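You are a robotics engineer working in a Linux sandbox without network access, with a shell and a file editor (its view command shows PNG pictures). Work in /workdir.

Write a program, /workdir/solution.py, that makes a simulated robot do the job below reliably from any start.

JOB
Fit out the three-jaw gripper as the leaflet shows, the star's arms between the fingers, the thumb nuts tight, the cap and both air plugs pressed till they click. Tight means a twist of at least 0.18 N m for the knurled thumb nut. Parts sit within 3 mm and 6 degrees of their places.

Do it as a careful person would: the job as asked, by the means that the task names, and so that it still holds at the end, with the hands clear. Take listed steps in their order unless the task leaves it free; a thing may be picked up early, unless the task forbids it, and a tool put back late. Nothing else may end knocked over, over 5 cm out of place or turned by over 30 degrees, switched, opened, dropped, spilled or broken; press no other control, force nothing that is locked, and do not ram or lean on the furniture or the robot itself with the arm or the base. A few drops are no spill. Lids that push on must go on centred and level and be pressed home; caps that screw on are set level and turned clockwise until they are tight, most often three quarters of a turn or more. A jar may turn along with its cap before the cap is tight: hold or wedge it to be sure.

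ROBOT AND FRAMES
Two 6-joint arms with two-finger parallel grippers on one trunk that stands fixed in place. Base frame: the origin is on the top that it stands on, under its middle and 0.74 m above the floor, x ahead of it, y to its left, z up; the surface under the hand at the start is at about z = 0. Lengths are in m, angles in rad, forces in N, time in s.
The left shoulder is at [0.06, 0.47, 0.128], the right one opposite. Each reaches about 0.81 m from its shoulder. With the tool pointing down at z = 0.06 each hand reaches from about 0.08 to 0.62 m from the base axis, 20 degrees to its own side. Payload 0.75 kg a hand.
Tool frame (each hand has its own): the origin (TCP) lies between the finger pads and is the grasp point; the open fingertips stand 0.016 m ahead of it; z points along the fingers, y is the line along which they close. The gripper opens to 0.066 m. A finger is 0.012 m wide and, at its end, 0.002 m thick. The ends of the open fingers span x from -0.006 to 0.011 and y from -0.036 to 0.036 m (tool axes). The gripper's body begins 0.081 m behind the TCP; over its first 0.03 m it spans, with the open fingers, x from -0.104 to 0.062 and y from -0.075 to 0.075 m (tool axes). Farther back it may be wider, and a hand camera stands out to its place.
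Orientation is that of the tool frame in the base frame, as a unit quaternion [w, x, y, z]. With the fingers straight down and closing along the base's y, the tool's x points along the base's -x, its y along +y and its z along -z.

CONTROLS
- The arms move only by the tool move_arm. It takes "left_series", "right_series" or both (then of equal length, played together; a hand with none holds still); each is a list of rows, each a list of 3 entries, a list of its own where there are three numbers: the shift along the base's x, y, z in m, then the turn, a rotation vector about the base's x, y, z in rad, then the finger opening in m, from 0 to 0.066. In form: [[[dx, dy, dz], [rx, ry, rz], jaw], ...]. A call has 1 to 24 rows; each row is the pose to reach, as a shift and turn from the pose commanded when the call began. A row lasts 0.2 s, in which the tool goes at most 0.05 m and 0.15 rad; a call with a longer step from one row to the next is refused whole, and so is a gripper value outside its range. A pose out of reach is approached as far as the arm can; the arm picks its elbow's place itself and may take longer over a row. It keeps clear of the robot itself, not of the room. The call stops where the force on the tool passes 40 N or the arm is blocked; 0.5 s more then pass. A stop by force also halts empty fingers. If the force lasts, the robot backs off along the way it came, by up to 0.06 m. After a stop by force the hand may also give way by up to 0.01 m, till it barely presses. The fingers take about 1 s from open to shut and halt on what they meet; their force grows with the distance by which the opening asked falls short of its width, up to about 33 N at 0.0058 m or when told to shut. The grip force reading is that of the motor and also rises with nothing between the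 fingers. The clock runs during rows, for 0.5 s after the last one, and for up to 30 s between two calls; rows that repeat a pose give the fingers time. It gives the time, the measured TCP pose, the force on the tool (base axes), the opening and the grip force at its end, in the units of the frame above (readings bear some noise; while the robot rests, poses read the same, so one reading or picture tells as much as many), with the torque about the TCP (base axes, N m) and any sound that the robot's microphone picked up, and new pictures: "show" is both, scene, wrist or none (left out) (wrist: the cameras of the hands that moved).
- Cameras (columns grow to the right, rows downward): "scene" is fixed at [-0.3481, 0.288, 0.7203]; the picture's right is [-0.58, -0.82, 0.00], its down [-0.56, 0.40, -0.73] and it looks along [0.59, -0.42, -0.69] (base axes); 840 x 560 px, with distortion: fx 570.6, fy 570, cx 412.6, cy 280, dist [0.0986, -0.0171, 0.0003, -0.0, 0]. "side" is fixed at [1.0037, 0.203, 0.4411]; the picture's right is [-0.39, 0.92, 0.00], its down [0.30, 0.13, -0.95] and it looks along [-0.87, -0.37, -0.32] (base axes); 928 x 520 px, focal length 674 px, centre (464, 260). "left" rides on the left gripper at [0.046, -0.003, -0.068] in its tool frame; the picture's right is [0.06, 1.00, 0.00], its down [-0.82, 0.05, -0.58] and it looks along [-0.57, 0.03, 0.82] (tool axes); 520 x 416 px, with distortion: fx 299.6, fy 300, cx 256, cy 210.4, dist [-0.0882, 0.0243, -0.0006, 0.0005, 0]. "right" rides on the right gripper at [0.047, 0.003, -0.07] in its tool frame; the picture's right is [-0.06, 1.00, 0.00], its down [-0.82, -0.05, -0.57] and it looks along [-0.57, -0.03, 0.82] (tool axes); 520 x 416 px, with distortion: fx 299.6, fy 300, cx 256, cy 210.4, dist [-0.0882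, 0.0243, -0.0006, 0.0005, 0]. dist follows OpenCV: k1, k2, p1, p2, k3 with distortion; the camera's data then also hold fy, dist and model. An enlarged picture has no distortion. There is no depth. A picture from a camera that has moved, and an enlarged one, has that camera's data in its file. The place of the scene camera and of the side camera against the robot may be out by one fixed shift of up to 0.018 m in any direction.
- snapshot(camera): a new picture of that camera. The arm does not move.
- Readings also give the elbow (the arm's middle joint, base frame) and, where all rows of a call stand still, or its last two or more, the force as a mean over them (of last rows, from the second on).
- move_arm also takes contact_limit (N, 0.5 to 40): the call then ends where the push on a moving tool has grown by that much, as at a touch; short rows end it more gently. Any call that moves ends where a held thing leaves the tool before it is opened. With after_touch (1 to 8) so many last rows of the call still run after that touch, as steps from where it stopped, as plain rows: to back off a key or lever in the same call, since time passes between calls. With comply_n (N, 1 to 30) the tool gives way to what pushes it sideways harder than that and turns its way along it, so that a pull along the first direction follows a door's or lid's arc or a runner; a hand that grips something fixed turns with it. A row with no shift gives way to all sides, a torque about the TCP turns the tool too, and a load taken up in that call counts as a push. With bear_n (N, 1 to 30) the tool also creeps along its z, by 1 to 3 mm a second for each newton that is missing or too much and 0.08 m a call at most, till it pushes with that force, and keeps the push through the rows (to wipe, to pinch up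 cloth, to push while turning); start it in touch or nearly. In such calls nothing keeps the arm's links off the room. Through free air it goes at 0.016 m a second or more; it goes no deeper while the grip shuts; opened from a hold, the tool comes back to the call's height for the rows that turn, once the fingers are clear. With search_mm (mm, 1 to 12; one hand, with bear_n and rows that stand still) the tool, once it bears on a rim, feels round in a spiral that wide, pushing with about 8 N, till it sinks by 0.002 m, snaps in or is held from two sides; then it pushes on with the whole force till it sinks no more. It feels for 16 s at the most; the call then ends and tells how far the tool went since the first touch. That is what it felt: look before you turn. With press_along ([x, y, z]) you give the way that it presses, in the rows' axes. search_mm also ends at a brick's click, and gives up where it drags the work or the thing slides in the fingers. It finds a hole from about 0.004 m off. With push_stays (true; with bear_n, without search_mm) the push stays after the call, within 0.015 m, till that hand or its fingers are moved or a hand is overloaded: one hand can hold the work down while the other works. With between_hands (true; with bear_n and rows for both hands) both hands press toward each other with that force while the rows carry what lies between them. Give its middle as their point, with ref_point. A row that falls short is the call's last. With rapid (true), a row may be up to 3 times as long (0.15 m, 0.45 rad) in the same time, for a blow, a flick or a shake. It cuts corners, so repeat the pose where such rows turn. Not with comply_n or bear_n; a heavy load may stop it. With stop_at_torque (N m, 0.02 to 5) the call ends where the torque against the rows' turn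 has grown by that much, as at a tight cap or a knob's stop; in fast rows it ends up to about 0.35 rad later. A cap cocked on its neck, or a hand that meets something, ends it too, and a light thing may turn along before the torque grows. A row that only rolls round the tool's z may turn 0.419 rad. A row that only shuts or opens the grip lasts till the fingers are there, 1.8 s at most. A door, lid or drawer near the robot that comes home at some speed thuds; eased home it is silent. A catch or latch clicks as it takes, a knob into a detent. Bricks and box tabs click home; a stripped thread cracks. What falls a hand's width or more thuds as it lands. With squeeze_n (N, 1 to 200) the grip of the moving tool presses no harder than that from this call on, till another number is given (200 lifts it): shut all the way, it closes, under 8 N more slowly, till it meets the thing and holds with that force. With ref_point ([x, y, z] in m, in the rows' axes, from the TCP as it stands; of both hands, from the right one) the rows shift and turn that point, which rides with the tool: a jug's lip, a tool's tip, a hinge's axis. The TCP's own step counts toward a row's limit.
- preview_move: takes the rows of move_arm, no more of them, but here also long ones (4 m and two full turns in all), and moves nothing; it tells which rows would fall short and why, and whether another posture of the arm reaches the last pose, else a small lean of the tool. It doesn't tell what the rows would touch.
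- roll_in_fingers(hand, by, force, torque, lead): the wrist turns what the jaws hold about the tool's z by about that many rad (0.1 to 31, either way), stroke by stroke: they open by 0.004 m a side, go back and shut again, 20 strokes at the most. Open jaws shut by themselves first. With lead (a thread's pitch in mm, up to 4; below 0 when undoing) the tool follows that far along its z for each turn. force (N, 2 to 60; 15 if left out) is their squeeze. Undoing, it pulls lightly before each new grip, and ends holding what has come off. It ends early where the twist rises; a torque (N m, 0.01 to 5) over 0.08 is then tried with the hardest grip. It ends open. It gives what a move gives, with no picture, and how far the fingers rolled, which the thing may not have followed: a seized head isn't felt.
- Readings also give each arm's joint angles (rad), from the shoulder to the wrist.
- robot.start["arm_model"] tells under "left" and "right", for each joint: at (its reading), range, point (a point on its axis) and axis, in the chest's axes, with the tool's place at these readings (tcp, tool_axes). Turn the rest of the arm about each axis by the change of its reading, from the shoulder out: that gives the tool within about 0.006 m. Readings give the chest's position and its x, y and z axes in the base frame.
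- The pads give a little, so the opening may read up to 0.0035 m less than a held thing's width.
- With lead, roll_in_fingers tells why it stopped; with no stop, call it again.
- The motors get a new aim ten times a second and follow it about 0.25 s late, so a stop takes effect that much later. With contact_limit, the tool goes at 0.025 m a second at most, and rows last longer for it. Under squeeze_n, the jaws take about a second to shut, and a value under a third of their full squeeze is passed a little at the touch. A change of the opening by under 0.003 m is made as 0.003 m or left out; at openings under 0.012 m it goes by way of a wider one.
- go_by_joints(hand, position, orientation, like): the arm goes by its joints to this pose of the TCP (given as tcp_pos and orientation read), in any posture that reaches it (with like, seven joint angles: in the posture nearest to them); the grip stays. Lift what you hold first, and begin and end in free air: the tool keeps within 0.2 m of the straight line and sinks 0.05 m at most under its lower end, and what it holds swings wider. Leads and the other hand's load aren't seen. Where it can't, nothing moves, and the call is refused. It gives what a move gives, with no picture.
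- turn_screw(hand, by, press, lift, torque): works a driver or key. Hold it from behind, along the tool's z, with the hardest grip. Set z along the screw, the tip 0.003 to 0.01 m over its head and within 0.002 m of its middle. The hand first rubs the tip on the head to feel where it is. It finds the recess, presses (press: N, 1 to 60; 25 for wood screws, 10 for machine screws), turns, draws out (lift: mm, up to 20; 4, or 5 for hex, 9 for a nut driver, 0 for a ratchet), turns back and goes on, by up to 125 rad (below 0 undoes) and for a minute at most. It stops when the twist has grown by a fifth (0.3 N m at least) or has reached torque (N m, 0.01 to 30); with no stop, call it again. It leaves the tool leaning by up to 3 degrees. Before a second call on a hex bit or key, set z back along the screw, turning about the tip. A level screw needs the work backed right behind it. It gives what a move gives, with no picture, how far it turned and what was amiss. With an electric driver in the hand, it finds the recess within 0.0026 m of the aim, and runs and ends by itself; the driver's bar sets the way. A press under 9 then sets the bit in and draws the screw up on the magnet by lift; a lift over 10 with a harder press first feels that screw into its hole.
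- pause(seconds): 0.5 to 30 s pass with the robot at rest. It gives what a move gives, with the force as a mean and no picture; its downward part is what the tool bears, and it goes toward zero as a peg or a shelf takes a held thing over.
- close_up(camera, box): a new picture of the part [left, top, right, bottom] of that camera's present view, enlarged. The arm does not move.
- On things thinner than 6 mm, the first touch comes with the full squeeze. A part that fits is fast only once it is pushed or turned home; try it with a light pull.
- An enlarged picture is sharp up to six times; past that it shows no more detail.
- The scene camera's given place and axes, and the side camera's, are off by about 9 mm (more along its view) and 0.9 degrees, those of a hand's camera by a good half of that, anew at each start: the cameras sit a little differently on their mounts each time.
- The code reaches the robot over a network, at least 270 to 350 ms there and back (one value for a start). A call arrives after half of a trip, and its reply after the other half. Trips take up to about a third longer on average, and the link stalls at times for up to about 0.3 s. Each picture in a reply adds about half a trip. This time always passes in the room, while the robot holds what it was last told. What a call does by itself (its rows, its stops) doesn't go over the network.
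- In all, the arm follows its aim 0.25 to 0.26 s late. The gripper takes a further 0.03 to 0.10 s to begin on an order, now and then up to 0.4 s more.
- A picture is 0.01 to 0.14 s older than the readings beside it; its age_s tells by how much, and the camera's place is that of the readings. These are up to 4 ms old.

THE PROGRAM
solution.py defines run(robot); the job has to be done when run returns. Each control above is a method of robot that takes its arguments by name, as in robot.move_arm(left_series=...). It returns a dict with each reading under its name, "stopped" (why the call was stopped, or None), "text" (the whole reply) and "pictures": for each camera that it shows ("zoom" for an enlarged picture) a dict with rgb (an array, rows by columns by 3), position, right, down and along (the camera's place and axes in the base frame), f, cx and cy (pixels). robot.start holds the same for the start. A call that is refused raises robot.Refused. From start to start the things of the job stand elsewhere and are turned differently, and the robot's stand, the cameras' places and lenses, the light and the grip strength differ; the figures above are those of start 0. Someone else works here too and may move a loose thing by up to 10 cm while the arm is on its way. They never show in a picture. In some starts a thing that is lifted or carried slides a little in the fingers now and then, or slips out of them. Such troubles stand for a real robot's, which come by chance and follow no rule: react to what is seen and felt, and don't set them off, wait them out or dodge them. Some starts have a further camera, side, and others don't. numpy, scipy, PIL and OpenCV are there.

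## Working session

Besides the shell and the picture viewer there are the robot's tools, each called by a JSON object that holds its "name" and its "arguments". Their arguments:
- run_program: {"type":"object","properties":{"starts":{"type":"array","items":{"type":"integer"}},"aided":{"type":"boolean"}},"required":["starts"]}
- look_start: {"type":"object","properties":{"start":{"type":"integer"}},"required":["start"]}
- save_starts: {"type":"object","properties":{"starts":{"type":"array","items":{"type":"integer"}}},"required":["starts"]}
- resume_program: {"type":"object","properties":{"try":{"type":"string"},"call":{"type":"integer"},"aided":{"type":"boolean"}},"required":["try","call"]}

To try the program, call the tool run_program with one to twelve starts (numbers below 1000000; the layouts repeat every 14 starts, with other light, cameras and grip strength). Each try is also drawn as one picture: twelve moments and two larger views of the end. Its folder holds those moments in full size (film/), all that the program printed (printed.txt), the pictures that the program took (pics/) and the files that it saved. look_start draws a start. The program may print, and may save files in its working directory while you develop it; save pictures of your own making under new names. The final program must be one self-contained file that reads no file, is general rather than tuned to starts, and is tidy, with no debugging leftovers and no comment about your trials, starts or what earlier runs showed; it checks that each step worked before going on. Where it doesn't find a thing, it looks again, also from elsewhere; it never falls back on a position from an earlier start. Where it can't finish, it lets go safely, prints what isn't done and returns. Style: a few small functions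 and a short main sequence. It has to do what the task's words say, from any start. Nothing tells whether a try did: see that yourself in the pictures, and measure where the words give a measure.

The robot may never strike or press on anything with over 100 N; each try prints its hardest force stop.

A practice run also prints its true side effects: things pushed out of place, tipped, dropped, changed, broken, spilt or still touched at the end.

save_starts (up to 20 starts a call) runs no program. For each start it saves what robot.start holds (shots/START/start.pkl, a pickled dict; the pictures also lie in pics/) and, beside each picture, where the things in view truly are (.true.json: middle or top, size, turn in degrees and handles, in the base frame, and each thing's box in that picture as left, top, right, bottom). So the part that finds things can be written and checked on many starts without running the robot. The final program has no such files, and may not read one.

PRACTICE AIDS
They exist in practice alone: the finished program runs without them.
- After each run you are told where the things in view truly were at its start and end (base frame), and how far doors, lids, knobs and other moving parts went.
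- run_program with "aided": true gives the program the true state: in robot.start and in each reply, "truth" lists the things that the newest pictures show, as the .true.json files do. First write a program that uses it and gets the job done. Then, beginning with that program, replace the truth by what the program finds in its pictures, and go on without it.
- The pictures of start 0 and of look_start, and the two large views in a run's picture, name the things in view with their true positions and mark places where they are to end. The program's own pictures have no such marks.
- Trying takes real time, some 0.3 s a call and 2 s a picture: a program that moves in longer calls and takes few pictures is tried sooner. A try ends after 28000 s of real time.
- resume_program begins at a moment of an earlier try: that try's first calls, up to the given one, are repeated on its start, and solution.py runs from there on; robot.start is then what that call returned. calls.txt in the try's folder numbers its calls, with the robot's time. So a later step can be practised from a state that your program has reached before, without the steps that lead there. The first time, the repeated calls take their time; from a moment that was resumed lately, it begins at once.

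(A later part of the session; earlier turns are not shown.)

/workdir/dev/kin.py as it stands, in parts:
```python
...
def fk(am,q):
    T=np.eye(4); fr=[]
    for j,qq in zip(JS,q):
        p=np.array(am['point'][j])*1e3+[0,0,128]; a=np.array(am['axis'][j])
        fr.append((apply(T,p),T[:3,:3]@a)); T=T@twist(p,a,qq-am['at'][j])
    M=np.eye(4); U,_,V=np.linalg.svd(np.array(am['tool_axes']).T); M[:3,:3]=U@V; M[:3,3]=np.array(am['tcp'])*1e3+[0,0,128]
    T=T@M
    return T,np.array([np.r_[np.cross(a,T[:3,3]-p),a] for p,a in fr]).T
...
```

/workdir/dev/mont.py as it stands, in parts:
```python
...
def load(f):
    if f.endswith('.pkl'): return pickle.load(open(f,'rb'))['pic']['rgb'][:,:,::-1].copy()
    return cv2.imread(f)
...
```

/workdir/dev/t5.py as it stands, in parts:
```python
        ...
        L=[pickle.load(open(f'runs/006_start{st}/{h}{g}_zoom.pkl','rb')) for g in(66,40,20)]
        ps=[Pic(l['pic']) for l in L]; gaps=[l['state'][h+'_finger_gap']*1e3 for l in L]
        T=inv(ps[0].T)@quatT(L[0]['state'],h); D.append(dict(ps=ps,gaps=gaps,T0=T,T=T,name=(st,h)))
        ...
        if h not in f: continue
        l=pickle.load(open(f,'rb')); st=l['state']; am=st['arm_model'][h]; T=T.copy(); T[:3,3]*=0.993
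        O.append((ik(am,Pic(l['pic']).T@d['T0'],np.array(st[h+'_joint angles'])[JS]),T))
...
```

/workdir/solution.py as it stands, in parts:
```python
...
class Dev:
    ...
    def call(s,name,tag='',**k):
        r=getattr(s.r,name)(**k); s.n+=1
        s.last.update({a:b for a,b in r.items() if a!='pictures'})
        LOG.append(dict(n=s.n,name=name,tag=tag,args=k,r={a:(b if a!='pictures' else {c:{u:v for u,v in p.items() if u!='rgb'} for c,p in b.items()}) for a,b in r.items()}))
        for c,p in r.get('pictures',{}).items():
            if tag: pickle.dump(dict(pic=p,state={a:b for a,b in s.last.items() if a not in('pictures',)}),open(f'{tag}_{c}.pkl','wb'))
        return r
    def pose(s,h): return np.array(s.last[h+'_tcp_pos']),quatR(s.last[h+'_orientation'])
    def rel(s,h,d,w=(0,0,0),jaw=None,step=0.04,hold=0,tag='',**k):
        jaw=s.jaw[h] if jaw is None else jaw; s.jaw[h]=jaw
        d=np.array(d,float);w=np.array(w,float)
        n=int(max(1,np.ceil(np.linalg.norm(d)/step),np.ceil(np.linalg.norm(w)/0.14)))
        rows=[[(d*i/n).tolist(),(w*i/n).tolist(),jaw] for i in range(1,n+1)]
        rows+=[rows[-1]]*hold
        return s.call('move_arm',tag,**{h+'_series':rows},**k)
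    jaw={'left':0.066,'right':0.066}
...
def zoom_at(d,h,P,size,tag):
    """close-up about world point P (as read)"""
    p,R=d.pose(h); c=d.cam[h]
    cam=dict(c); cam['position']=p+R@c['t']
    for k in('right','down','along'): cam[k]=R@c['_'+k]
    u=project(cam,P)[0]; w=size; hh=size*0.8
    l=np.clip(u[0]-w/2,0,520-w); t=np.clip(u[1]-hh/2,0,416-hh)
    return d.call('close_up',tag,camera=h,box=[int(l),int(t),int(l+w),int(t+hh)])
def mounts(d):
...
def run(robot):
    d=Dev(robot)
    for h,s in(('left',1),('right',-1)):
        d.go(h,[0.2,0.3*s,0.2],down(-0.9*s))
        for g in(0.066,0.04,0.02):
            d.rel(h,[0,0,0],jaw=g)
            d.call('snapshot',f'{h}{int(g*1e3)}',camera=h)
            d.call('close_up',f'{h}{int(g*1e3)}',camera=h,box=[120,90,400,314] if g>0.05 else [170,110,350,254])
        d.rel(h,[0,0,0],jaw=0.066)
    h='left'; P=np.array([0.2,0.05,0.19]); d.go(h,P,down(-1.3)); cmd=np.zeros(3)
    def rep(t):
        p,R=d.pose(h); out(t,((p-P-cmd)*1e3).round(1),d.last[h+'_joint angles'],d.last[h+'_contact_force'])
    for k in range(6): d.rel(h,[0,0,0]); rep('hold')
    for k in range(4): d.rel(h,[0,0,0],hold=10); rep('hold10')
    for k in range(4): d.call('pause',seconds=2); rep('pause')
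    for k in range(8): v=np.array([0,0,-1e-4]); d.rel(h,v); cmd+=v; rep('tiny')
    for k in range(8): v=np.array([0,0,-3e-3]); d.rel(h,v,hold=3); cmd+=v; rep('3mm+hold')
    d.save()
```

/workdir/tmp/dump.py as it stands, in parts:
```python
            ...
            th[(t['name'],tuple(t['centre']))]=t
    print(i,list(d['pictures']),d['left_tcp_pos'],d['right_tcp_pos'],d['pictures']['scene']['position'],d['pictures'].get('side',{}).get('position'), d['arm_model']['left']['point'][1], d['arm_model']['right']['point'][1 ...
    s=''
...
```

View /workdir/tmp/a.png

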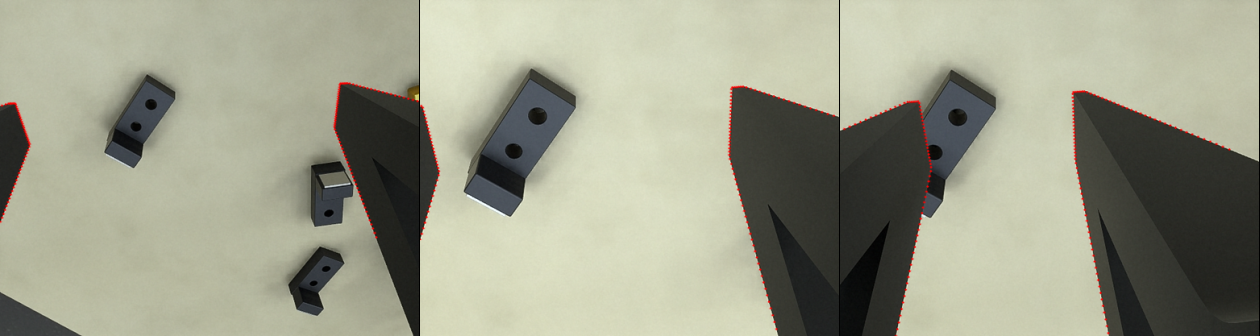

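```bash
cd /workdir
mkdir -p dev/src; cat > dev/src/00_geometry.py <<'E'
"""Fits out the three-jaw gripper (here called the chuck, to tell it from the robot's hands).

Lengths are in mm. The world frame is the chuck's: its origin is on the table under the post, and
x points at the air ports. Things are found by fitting models of their edges to the hand cameras'
pictures, and each arm learns the error of its readings by looking at the chuck.
"""
import cv2
import numpy as np
from numpy.linalg import inv, norm
from scipy.optimize import least_squares
from scipy.spatial import ConvexHull
from scipy.spatial.transform import Rotation


class Failed(Exception):
    """A step did not work."""


# ---------------------------------------------------------------- poses and shapes

def pose(at=(0, 0, 0), turn=(0, 0, 0)):
    """The 4 x 4 pose with this place and rotation vector."""
    T = np.eye(4)
    T[:3, :3], T[:3, 3] = cv2.Rodrigues(np.array(turn, float))[0], at
    return T


def placed(at=(0, 0, 0), yaw=0, pitch=0):
    """The pose at a place, turned about z and then about its own y, in degrees."""
    return pose(at, (0, 0, np.radians(yaw))) @ pose(turn=(0, np.radians(pitch), 0))


def framed(at, axes):
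    """The pose at a place in m with these three axes."""
    u, _, v = np.linalg.svd(np.transpose(axes))
    T = pose(np.multiply(at, 1000))
    T[:3, :3] = u @ v
    return T


def apply(T, points):
    return np.asarray(points, float) @ T[:3, :3].T + T[:3, 3]


def rotvec(T):
    return Rotation.from_matrix(T[:3, :3]).as_rotvec()


def heading(vector):
    return np.degrees(np.arctan2(vector[1], vector[0]))


def lean(T):
    """How many degrees the z axis of a pose is off the vertical."""
    return np.degrees(np.arccos(np.clip(T[2, 2], -1, 1)))


def line(a, b, n):
    """n samples of a straight edge, each a point and a direction."""
    a, step = np.array(a, float), np.subtract(b, a)
    return np.c_[a + np.outer((np.arange(n) + .5) / n, step), np.tile(step / norm(step), (n, 1))]


def circle(x, y, z, r, n):
    a = np.arange(n) * 2 * np.pi / n
    return np.c_[x + r * np.cos(a), y + r * np.sin(a), z + 0 * a, -np.sin(a), np.cos(a), 0 * a]


class Solid:
    """A convex body with sampled edges. Without corners it is edges only and hides nothing."""

    def __init__(self, corners=(), edges=(), barrel=None):
        self.edges, self.barrel, self.planes = list(edges), barrel, np.array([[0, 0, 0, 1e3]])
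        if len(corners):
            self.planes = np.unique(ConvexHull(corners).equations.round(6), axis=0)

    def outside(self, points):
        """How far each point lies outside each face."""
        return points @ self.planes[:, :3].T + self.planes[:, 3]

    def hides(self, points, eye):
        a, b = self.outside(points) + .08, self.outside(eye) + .08
        t = a / (a - b + 1e-12)
        return np.where(b < a, t, 0).max(1) < np.minimum(np.where(b > a, t, 1).min(1), 1)


def box(x0, x1, y, z0, z1, yaw=0, n=(24, 14, 6)):
    c = apply(placed(yaw=yaw), [(a, b, z) for a in (x0, x1) for b in (-y, y) for z in (z0, z1)])
    return Solid(c, [line(c[i], c[i + k], m) for k, m in zip((4, 2, 1), n)
                     for i in range(8) if not i & k])


def rod(r, z0, z1, out=0, yaw=0, n=48):
    x, y, _ = apply(placed(yaw=yaw), (out, 0, 0))
    corners = np.concatenate([circle(x, y, z, r, 20)[:, :3] for z in (z0, z1)])
    return Solid(corners, [circle(x, y, z, r, n) for z in (z0, z1)], (x, y, r, z0, z1, n // 3))


def ring(r, z, out=0, yaw=0, n=48):
    x, y, _ = apply(placed(yaw=yaw), (out, 0, 0))
    return Solid(edges=[circle(x, y, z, r, n)])


def hidden(model, points, eye):
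    return np.any([solid.hides(points, eye) for solid in model], axis=0)


def edges(model, eye):
    """The samples of all edges of a model, with the outlines of its round parts from the eye."""
    found = []
    for solid in model:
        found += solid.edges
        if solid.barrel:
            x, y, r, z0, z1, n = solid.barrel
            away = eye[:2] - (x, y)
            for side in (1, -1):
                a = np.radians(heading(away)) + side * np.arccos(r / max(norm(away), r))
                at = x + r * np.cos(a), y + r * np.sin(a)
                found.append(line((*at, z0), (*at, z1), n))
    return np.concatenate(found)


def seen_edges(model, T, covers=()):
    """The edges that a camera sees of a model at T, behind (model, pose) pairs that may cover it."""
    found = edges(model, inv(T)[:3, 3])
    for cover, at in [(model, T), *covers]:
        found = found[~hidden(cover, apply(inv(at) @ T, found[:, :3]), inv(at)[:3, 3])]
    return found


E
cat > dev/src/10_models.py <<'E'
# ---------------------------------------------------------------- the things of the job

JAWS, PORTS = (60, 180, 300), (-14.74, 14.74)
STUD, PORT = 69, 78.6
CHUCK = [box(-85, 85, 85, 0, 10, n=(20, 20, 1)), box(50, 89, 34, 44.6, 74.8),
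         rod(61.5, 37.6, 81.4, n=120), ring(60.5, 82.4, n=120),
         rod(5, 82.4, 113.8, n=24), rod(3.5, 113.8, 122, n=24)]
for jaw in JAWS:
    CHUCK += [box(26.7, 82.6, 12.35, 68.3, 90, jaw, (36, 20, 6)),
              rod(3, 90, 112, STUD, jaw, 18), rod(2.9, 90, 100.7, 50, jaw, 12),
              ring(3.6, 82.7, 50, jaw + 46, 12), ring(3.6, 82.7, 50, jaw + 74, 12)]
for port in PORTS:
    CHUCK += [ring(8.55, 74.8, PORT, port, 32), ring(3.95, 74.8, PORT, port, 24)]


def fingers(gap):
    """The hand's two fingers in its tool frame, with the edges that its camera sees."""
    both = []
    for side in (1, -1):
        c = np.array([(x, side * (gap / 2 - .1 + y), 16 - back) for back in (0, 25, 70)
                      for x in (8.5 + .173 * back, -1.5 - .356 * back)
                      for y in (.1 * back, 1.6 + .504 * back)])
        both.append(Solid(c, [line(c[0], c[2], 20), line(c[0], c[1], 6),
                              line(c[2], c[6], 30), line(c[1], c[5], 30)]))
    return both


E
cat > dev/src/20_vision.py <<'E'
# ---------------------------------------------------------------- pictures

class Picture:
    """A picture with its camera's data and colour gradients."""

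    def __init__(self, data):
        self.rgb, self.size = data["rgb"], np.array(data["rgb"].shape[1::-1])
        self.focal = np.array([data["f"], data.get("fy", data["f"])])
        self.centre = np.array([data["cx"], data["cy"]])
        self.dist = np.array(data.get("dist", np.zeros(5)), float)
        self.read = framed(data["position"], [data["right"], data["down"], data["along"]])
        soft = cv2.GaussianBlur(16 * np.sqrt(self.rgb.astype(np.float32) + 6), (0, 0), .9)
        self.slopes = [cv2.Sobel(soft, -1, dx, 1 - dx, scale=1 / 8) for dx in (1, 0)]
        self.noise = np.median(norm(self.slopes[0], axis=2))

    def project(self, points):
        q = points[..., :2] / np.maximum(points[..., 2:], 1)
        k1, k2, p1, p2, _ = self.dist
        r = (q * q).sum(-1, keepdims=True)
        q = q * (1 + r * (k1 + r * k2) + 2 * (q @ [p2, p1])[..., None]) + r * [p2, p1]
        return q * self.focal + self.centre

    def ray(self, pixel):
        q = cv2.undistortPoints(((np.array(pixel, float) - self.centre) / self.focal)[None, None],
                                np.eye(3), self.dist)
        return np.append(q, 1)

    def shows(self, pixels):
        return ((pixels > 3) & (pixels < self.size - 4)).all(-1)

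    def trace(self, T, samples):
        """The pixels of edge samples, and the edges' normals there."""
        at = self.project(apply(T, samples[:, :3]))
        along = self.project(apply(T, samples[:, :3] + .1 * samples[:, 3:])) - at
        return at, along[:, ::-1] * [1, -1] / (norm(along, axis=1, keepdims=True) + 1e-9)

    def contrast(self, gx, gy, nx, ny):
        """The gradient along a normal, and from 0 to 1 how clearly it is an edge across it."""
        across = norm(gx * nx + gy * ny, axis=-1)
        clear = np.maximum(across - 1.5 * norm(gx * ny - gy * nx, axis=-1) - self.noise, 0)
        return across, clear / (clear + 3 * self.noise + 2)

    def peaks(self, at, normal, reach):
        """The offsets and strengths of the picture's edges along each normal."""
        t = np.arange(-reach - 1, reach + 2.)
        grid = (at[:, None] + t[:, None] * normal[:, None]).astype(np.float32)
        g, strength = self.contrast(*(cv2.remap(s, grid, None, cv2.INTER_LINEAR) for s in self.slopes),
                                    *normal.T[:, :, None, None])
        a, b, c = g[:, :-2], g[:, 1:-1], g[:, 2:]
        offset = t[1:-1] + np.clip((c - a) / np.maximum(2 * (2 * b - a - c), 1e-6), -1, 1)
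        return offset, strength[:, 1:-1] * ((b > a) & (b >= c))


def fit(picture, model, guess, doubt, reach, covers=()):
    """Moves a model from a guessed pose onto the picture's edges, from up to reach mm away.

    Poses are in the camera's frame; doubt is the guess's, in mm and degrees along the model's axes.
    Gives the pose and, from 0 to 1, how well its edges are matched.
    """
    T, prior = guess, np.diag(np.r_[doubt[:3], np.radians(doubt[3:])] ** -2.)
    for spread in np.geomspace(max(reach * picture.focal[0] / norm(T[:3, 3]) / 2, 1.5), .7, 6):
        samples = seen_edges(model, T, covers)
        samples = samples[picture.shows(picture.trace(T, samples)[0])]
        if len(samples) < 12:
            return guess, 0.
        at, normal = picture.trace(T, samples)
        offset, strength = picture.peaks(at, normal, int(2.5 * spread + 2))

        def shift(moved):
            return ((picture.project(apply(moved, samples[:, :3])) - at) * normal).sum(1)

        for _ in range(4):
            now = shift(T)
            J = np.stack([(shift(T @ pose(d[:3], d[3:])) - now) / 1e-4 for d in np.eye(6) * 1e-4], 1)
            miss = offset - now[:, None]
            pull = strength * np.exp(-.5 * (miss / spread) ** 2)
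            weight = 1 / (pull.sum(1) + .25) / (4 * spread ** 2)
            strayed = inv(guess) @ T
            d = np.linalg.solve(J.T * (weight * pull.sum(1)) @ J + prior,
                                J.T @ (weight * (pull * miss).sum(1))
                                - prior @ np.r_[strayed[:3, 3], rotvec(strayed)])
            T = T @ pose(d[:3], d[3:])
    return T, (strength * (abs(miss) < 1.2)).max(1).mean()


def search(picture, model, guesses, shifts, blur, keep=4):
    """The best of the guessed poses, each moved by its best shift (camera's axes), by edge match."""
    width = max(blur * picture.focal[0] / norm(guesses[0][:3, 3]), 1.5)
    disc = cv2.getStructuringElement(cv2.MORPH_ELLIPSE, (2 * int(width) + 1,) * 2)
    maps = np.array([cv2.GaussianBlur(cv2.dilate(picture.contrast(*picture.slopes, *n)[1], disc),
                                      (0, 0), width / 2)
                     for n in circle(0, 0, 0, 1, 16)[:8, :2].tolist()])
    maps -= .5 * maps.mean(0)
    found = []
    for T in guesses:
        samples = seen_edges(model, T)
        samples = samples[::len(samples) // 200 + 1]
        way = np.rint(heading(picture.trace(T, samples)[1].T) / 22.5).astype(int) % 8
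        at = picture.project(apply(T, samples[:, :3]) + shifts[:, None])
        shown = picture.shows(at)
        at = np.rint(at * shown[..., None]).astype(int)
        match = (maps[way, at[..., 1], at[..., 0]] * shown).mean(1)
        found.append((match.max(), pose(shifts[match.argmax()]) @ T))
    return [T for _, T in sorted(found, key=lambda one: -one[0])[:keep]]


def grid(T, span, step):
    """Shifts that cover a square in the xy plane of a pose."""
    side = np.arange(-span, span + 1e-6, step)
    return np.array([(x, y, 0) for x in side for y in side]) @ T[:3, :3].T


def best(fits):
    return max(fits, key=lambda one: one[1])


E
cat > dev/src/30_arm.py <<'E'
# ---------------------------------------------------------------- arms

JOINTS = [0, 1, 3, 4, 5, 6]
OPEN, TRAVEL, TRUNK = 66, 185, 150      # widest opening, height for travel, berth given to the trunk


def down(at, yaw, pitch=0):
    """The pose of a tool that points down, with its camera looking along the heading yaw."""
    return placed(at, yaw, 180 + pitch)


class Arm:
    """One arm, with what it has learnt about the errors of its readings."""

    def __init__(self, robot, side):
        self.robot, self.side, self.reply = robot, side, robot.start
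        model, chest = robot.start["arm_model"][side], np.array(robot.start["chest position"])
        self.pivots = (np.array(model["point"])[JOINTS] + chest) * 1000
        self.axes, self.rest, self.limits = (np.array(model[k])[JOINTS] for k in ("axis", "at", "range"))
        self.rest_tool = framed(model["tcp"] + chest, model["tool_axes"])
        self.wide = Picture(robot.start["pictures"][side])
        self.eye = self.read_eye = inv(self.read) @ self.wide.read      # the camera in the tool frame
        self.base = self.mean_base = np.eye(4)                          # the base in the world frame
        self.offsets, self.jaw = np.zeros(6), OPEN
        self.held = None                                                # (part, pose in the tool frame)

    def reading(self, name):
        return np.array(self.reply[f"{self.side}_{name}"])

    @property
    def read(self):
        """The tool's pose in the base frame, as read."""
        turn = Rotation.from_quat(np.roll(self.reading("orientation"), -1)).as_rotvec()
        return pose(self.reading("tcp_pos") * 1000, turn)

    @property
    def joints(self):
        return self.reading("joint angles")[JOINTS]

    @property
    def gap(self):
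        return self.reading("finger_gap") * 1000

    @property
    def tool(self):
        """The tool's true pose in the world."""
        return self.base @ self.error(self.joints, self.offsets) @ self.read

    @property
    def camera(self):
        return self.tool @ self.eye

    @property
    def shoulder(self):
        return apply(self.base, self.pivots[1])

    def forward(self, joints):
        """The tool's pose in the base frame at these joint angles, and its Jacobian."""
        T, pivots, axes = np.eye(4), [], []
        for pivot, axis, angle in zip(self.pivots, self.axes, joints - self.rest):
            pivots.append(apply(T, pivot))
            axes.append(T[:3, :3] @ axis)
            T = T @ pose(pivot, axis * angle) @ pose(-pivot)
        T = T @ self.rest_tool
        return T, np.c_[np.cross(axes, T[:3, 3] - pivots), axes].T

    def error(self, joints, offsets):
        return self.forward(joints + offsets)[0] @ inv(self.forward(joints)[0])

    def solve(self, goal):
        """The joint readings that bring the tool to a pose in the world, or None if none do well."""
        goal, joints = inv(self.base) @ goal, self.rest.copy()
        joints[5] -= np.radians(heading((inv(goal) @ self.rest_tool)[:, 0])) * np.sign(self.axes[5, 2]) * -1
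        for _ in range(40):
            T, J = self.forward(joints)
            step = np.linalg.solve(J, np.r_[goal[:3, 3] - T[:3, 3], rotvec(goal @ inv(T))])
            joints += step / max(1, abs(step).max() / .3)
            if abs(step).max() < 1e-5:
                joints = (joints - self.offsets + np.pi) % (2 * np.pi) - np.pi
                room = np.minimum(joints - self.limits[:, 0], self.limits[:, 1] - joints)
                return joints if (room > (.1, .1, .3, 1.8, .03, .15)).all() else None
        return None

    def call(self, control, **arguments):
        reply = getattr(self.robot, control)(**arguments)
        self.reply = {**self.reply, **reply}
        return reply

    def rows(self, poses, origin):
        return [[((T[:3, 3] - origin[:3, 3]) / 1000).tolist(), rotvec(T @ inv(origin)).tolist(),
                 self.jaw / 1000] for T in poses]

    def follow(self, poses, **options):
        """Moves through poses of the readings, a row each. Tells why it stopped, if it did."""
        origin = self.read
        for first in range(0, len(poses), 20):
            some = poses[first:first + 20]
            series = {f"{self.side}_series": self.rows(some, origin)}
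            stopped, origin = self.call("move_arm", **series, **options)["stopped"], some[-1]
            if stopped:
                return stopped
        return None

    def path(self, goals, step):
        """Poses of the readings along straight lines through goals in the world."""
        poses, joints = [self.read], self.joints
        for goal in goals:
            last, aim = poses[-1], self.solve(goal)
            if aim is None:
                raise Failed(f"the {self.side} arm cannot reach {goal[:3, 3].round()}")
            end = self.forward(aim)[0][:3, 3]
            n = int(max(norm(end - last[:3, 3]) / step, abs(aim - joints).sum() / .14)) + 1
            for t in np.arange(1, n + 1) / n:
                poses.append(self.forward(joints + t * (aim - joints))[0])
                poses[-1][:3, 3] = last[:3, 3] + t * (end - last[:3, 3])
            joints = aim
        return poses[1:]

    def move(self, *goals, step=35, **options):
        return self.follow(self.path(goals, step), **options)

    def travel(self, goal):
        """Goes to a pose from above, high enough for the chuck and well round the trunk."""
        trunk, start = self.base[:2, 3], self.tool
        ends = []
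        for T in (start, goal):
            high = pose((0, 0, max(TRAVEL - T[2, 3], 0))) @ T
            away = T[:2, 3] - trunk
            ends += [high, pose((*away * max(TRUNK / norm(away) - 1, 0), 0)) @ high]
        middle = (ends[1][:3, 3] + ends[3][:3, 3]) / 2
        away = middle[:2] - trunk
        bulge = pose((*away * max(TRUNK / norm(away) - 1, 0), 0))
        halfway = self.base @ self.forward(sum(map(self.solve_near, ends[1::2])) / 2 + self.offsets)[0]
        halfway[:3, 3] = apply(bulge, middle)
        stops = [T for T in (ends[0], ends[1], halfway, ends[3], ends[2]) if self.solve(T) is not None]
        stopped = self.move(*stops, goal)
        if stopped:
            raise Failed(f"the {self.side} arm was stopped: {stopped}")

    def solve_near(self, T):
        joints = self.solve(T)
        return self.joints if joints is None else joints

    def grip(self, opening, **options):
        self.jaw = opening
        self.follow([self.read], **options)

    def look(self, at=None, span=None):
        """A picture from the hand: the whole view, or enlarged to span mm round a point in the world."""
        if at is None:
            self.wide = Picture(self.call("snapshot", camera=self.side)["pictures"][self.side])
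            return self.wide
        at = apply(inv(self.camera), at)
        half = np.clip(span * self.wide.focal[0] / at[2] / self.wide.size[0], .17, 1) * self.wide.size / 2
        middle = np.clip(self.wide.project(at), half, self.wide.size - half)
        window = np.r_[middle - half, middle + half].astype(int).tolist()
        return Picture(self.call("close_up", camera=self.side, box=window)["pictures"]["zoom"])

    def covers(self):
        """What rides with the hand and may hide things, in the camera's frame."""
        riding = [(fingers(self.gap - 1), np.eye(4))] + [(part.model, T) for part, T in filter(None, [self.held])]
        return [(model, inv(self.eye) @ T) for model, T in riding]

    def outward(self, at):
        """The heading from the shoulder to a point."""
        return heading(np.subtract(at[:2], self.shoulder[:2]))

    def around(self, swing, out, height, pitch=0):
        """A pose of the tool, swing degrees from straight ahead toward the other arm."""
        yaw = -swing * np.sign(self.pivots[1, 1])
        return self.base @ placed((*self.pivots[1, :2], 0), yaw) @ down((out, 0, height), 0, pitch)

    def park(self):
        self.travel(self.around(25, 230, 230))


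E
cat > dev/src/40_calib.py <<'E'
# ---------------------------------------------------------------- calibration

def find_fingertips(arm):
    """Sets the camera's place on the tool by where it sees the open fingers."""
    picture, model = arm.look(apply(arm.tool, (3, 0, 16)), 100), fingers(arm.gap)
    guesses = [inv(arm.read_eye) @ pose((0, 0, z)) for z in range(-9, 10, 3)]
    T, match = best(fit(picture, model, T, (6, 6, 6, .15, .15, .15), 2)
                    for T in search(picture, model, guesses, grid(guesses[0], 14, 1), .8))
    if match > .55:
        arm.eye = inv(T)
    return match > .55


def find_chuck(arm, span, yaws):
    """The chuck's pose in the camera's frame from a rough idea of it, or None."""
    picture, guess = arm.look(), inv(arm.camera)
    found = search(picture, CHUCK, [guess @ placed(yaw=yaw) for yaw in yaws], grid(guess, span, 4), 2.5)
    T, _ = best(fit(picture, CHUCK, T, (30, 30, 15, 5, 5, 5), 10, arm.covers()) for T in found)
    T, match = fit(picture, CHUCK, T, (30, 30, 15, 5, 5, 5), 3, arm.covers())
    return (T, picture) if match > .45 else None


def adjust(arm, sightings, eye):
    """Fits the base's place, the joints' offsets and the camera's mount to sightings of the chuck."""
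    def unpack(x):
        base = pose(x[:3], (0, 0, x[3]))
        return base, np.r_[0, x[4:9]], pose(np.add(x[9:12], (0, 0, 16)), x[12:]) @ pose((0, 0, -16)) @ eye

    def misses(x):
        base, offsets, mount = unpack(x)
        found = [[x[2] / 5], x[4:9] / (.015, .015, .06, .06, .03), x[9:12] / .4, x[12:] / .008]
        for joints, read, chuck in sightings:
            T = base @ arm.error(joints, offsets) @ read @ mount @ chuck
            found += [(apply(T, (0, 0, 90)) - (0, 0, 90)) / .25, rotvec(T) / .003]
        return np.concatenate(found)

    joints, read, chuck = sightings[0]
    rough = inv(read @ eye @ chuck)
    start = np.r_[rough[:2, 3], 0, np.radians(heading(rough[:, 0])), np.zeros(11)]
    result = least_squares(misses, start, x_scale="jac", loss="soft_l1", f_scale=2)
    arm.base, arm.offsets, arm.eye = unpack(result.x)
    arm.mean_base = arm.base
    return result


def calibrate(arm, other):
    """Finds the chuck and learns the arm's errors from views of it in several postures."""
    for swing in (25, 45, 5):
        arm.travel(arm.around(swing, 230, 200, 15))
        if find_fingertips(arm):
            break
    else:
        raise Failed(f"the {arm.side} camera does not show the fingertips")
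    eye, sightings = arm.eye, []
    for swing, out in ((75, 370), (65, 420), (85, 300), (55, 370)):
        arm.base = arm.mean_base = pose((-150, 0, 0)) if other is None else other.base
        arm.travel(arm.around(swing, out, 280, 10))
        seen = find_chuck(arm, *((160, range(-180, 180, 6)) if other is None else (60, (-6, 0, 6))))
        if seen:
            break
    else:
        raise Failed("the chuck was not found")
    for view in ((0, 40, 200, 0), (70, 45, 170, 0), (-50, 50, 190, 0), (0, 130, 210, -25), None):
        if seen:
            sightings.append((arm.joints, seen[1].read @ inv(arm.read_eye), seen[0]))
            arm.result = adjust(arm, sightings, eye)
        if view:
            turn, back, height, pitch = view
            yaw = arm.outward((0, 0)) + turn * np.sign(arm.pivots[1, 1])
            arm.travel(placed((20, 0, 0), yaw) @ down((-back + 30, 0, height), 0, pitch))
            seen = find_chuck(arm, 16, (-3, 0, 3))
    if len(sightings) < 4:
        raise Failed(f"the {arm.side} arm could not be calibrated")


E
cat > dev/hooks.py <<'E'

# ======== dev hooks
import pickle as _pk, time as _tm, traceback as _tb
np.set_printoptions(precision=2, suppress=True, linewidth=220)
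_O = open('out.txt', 'w'); _N = [0, 0]
def out(*a): print(_N[0], *a, file=_O, flush=True)
_call0 = Arm.call
def _call(self, control, **k):
    r = _call0(self, control, **k); _N[0] += 1
    for c, p in r.get('pictures', {}).items():
        _N[1] += 1
        try: tool = self.tool
        except Exception: tool = None
        _pk.dump(dict(pic=p, side=self.side, tool=tool, eye=self.eye, gap=self.gap, base=self.base, held=None if self.held is None else (self.held[0].name, self.held[1]), truth=r.get('truth')), open(f'p{_N[0]:04d}.pkl', 'wb'))
    if control not in ('snapshot', 'close_up', 'preview_move'):
        extra = [l for l in r['text'].split('\n') if not l.startswith(('left_', 'right_', 'chest', 'time', 'left joints', 'right joints'))]
        T = self.tool
        out('   .', self.side[0], control[:4], {a: b for a, b in k.items() if 'series' not in a and a != 'hand'} or '', 't%.0f' % r['time'], T[:3, 3].round(1), 'tilt', np.degrees(T[:2, 2]).round(1), 'F', self.reading('contact_force'), 'gap %.1f' % self.gap, 'g%.0f' % self.reading('grasp_force'), r['stopped'] or '', ' | '.join(extra))
    return r
Arm.call = _call
_fit0 = fit
def fit(picture, model, guess, doubt, reach, covers=()):
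    T, m = _fit0(picture, model, guess, doubt, reach, covers)
    _pk.dump((_N[0], next((n for n, p in globals().get('PARTS', {}).items() if p.model is model), 'chuck' if model is CHUCK else 'other'), guess, T, m), _F); _F.flush()
    return T, m
_F = open('fits.pkl', 'wb')
E
cat > dev/build.sh <<'E'
#!/bin/bash
# build.sh [experiment.py] ; build.sh final
cd /workdir
if [ "$1" = final ]; then cat dev/src/*.py > solution.py; else cat dev/src/*.py dev/hooks.py $1 > solution.py; fi
python3 -c "import ast;ast.parse(open('solution.py').read())"
E
chmod +x dev/build.sh
cat > dev/e5.py <<'E'
def run(robot):
    L, R = Arm(robot, 'left'), Arm(robot, 'right')
    truth = {}
    for t in robot.start['truth']: truth.setdefault(t['name'].split()[-1], []).append(np.array(t['centre']) * 1e3)
    R.park()
    for arm, other in ((L, None), (R, L)):
        calibrate(arm, other)
        out('CAL', arm.side, inv(arm.base)[:3, 3], 'offs', np.degrees(arm.offsets), 'mount', arm.result.x[9:12], np.degrees(arm.result.x[12:]), 'res', arm.result.fun[12:].round(1))
        for swing in (95, 65, 35):
            arm.travel(arm.around(swing, 190, 310)); arm.look(); out('SURVEY')
        for name in (('nut', 'cap', 'plug', 'spring') if arm is L else ('finger', 'star')):
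            P = apply(arm.base, truth[name][0])
            for yaw, pitch, d in ((0, 0, 65), (40, -30, 45)):
                T = down(P, arm.outward(P) + yaw, pitch) @ pose((0, 0, -d))
                if arm.solve(T) is None or norm(truth[name][0][:2]) < 170: continue
                arm.travel(pose((0, 0, 15)) @ T) if yaw == 0 else None
                arm.move(T, step=15); arm.look(P, 110 if name == 'star' else 80); out('PART', name, P)
        arm.park()
    _pk.dump([(a.base, a.offsets, a.eye) for a in (L, R)], open('cal.pkl', 'wb'))
E
dev/build.sh dev/e5.py; cat > dev/t6.py <<'E'
import pickle,glob
for f in sorted(glob.glob('dev/src/*.py')): exec(open(f).read())
class Rb: start=pickle.load(open('shots/4/start.pkl','rb'))
import time
for s in('left','right'):
    a=Arm(Rb,s); t=time.time()
    for yaw in (0,90,-90,150,-150):
        T=a.around(75,400,150)@placed(yaw=yaw); print(s,yaw,a.solve(T))
    print(time.time()-t)
    T=a.around(25,230,200,15); print(T.round(2),a.solve(T))
E
python3 dev/t6.py
```

```text
left 0 [ 1.30910974e+00  1.62136929e-01  1.62651483e+00  6.60864975e-05
  1.35368785e+00 -7.04187336e-04]
left 90 [ 1.30928761e+00  1.61904875e-01  1.62683179e+00 -7.58055805e-04
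  1.35280495e+00 -1.57107647e+00]
left -90 [1.30892977e+00 1.61907613e-01 1.62682776e+00 8.83553886e-04
 1.35279979e+00 1.56966747e+00]
left 150 [ 1.30919725e+00  1.61705759e-01  1.62710353e+00 -3.50678551e-04
  1.35203650e+00 -2.61867880e+00]
left -150 [1.30901830e+00 1.61707128e-01 1.62710151e+00 4.70393185e-04
 1.35203391e+00 2.61699744e+00]
0.007823467254638672
[[-8.8000e-01  4.2000e-01 -2.3000e-01  2.6835e+02]
 [ 4.1000e-01  9.1000e-01  1.1000e-01  3.7280e+02]
 [ 2.6000e-01  0.0000e+00 -9.7000e-01  2.0000e+02]
 [ 0.0000e+00  0.0000e+00  0.0000e+00  1.0000e+00]] [ 4.36461840e-01 -2.46451109e-01  1.95332234e+00  9.11298016e-05
  1.69727445e+00 -6.95968236e-04]
right 0 [ 1.30891932e+00  1.62135317e-01  1.62647947e+00 -6.74669095e-05
  1.35380620e+00 -7.68163103e-04]
right 90 [1.30867799e+00 1.61584146e-01 1.62723214e+00 7.32819701e-04
 1.35277996e+00 1.56955274e+00]
right -90 [ 1.30934681e+00  1.61824262e-01  1.62690448e+00 -9.12413077e-04
  1.35291137e+00 -1.57089335e+00]
right 150 [1.30892585e+00 1.61270739e-01 1.62766013e+00 3.02204466e-04
 1.35198051e+00 2.61705048e+00]
right -150 [ 1.30926035e+00  1.61390819e-01  1.62749631e+00 -5.20800101e-04
  1.35204625e+00 -2.61846507e+00]
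0.007988929748535156
[[-8.8000e-01 -4.2000e-01 -2.3000e-01  2.6835e+02]
 [-4.1000e-01  9.1000e-01 -1.1000e-01 -3.7280e+02]
 [ 2.6000e-01  0.0000e+00 -9.7000e-01  2.0000e+02]
 [ 0.0000e+00  0.0000e+00  0.0000e+00  1.0000e+00]] [ 4.36255695e-01 -2.46464763e-01  1.95328876e+00 -7.82281891e-05
  1.69739582e+00 -7.63577839e-04]
```

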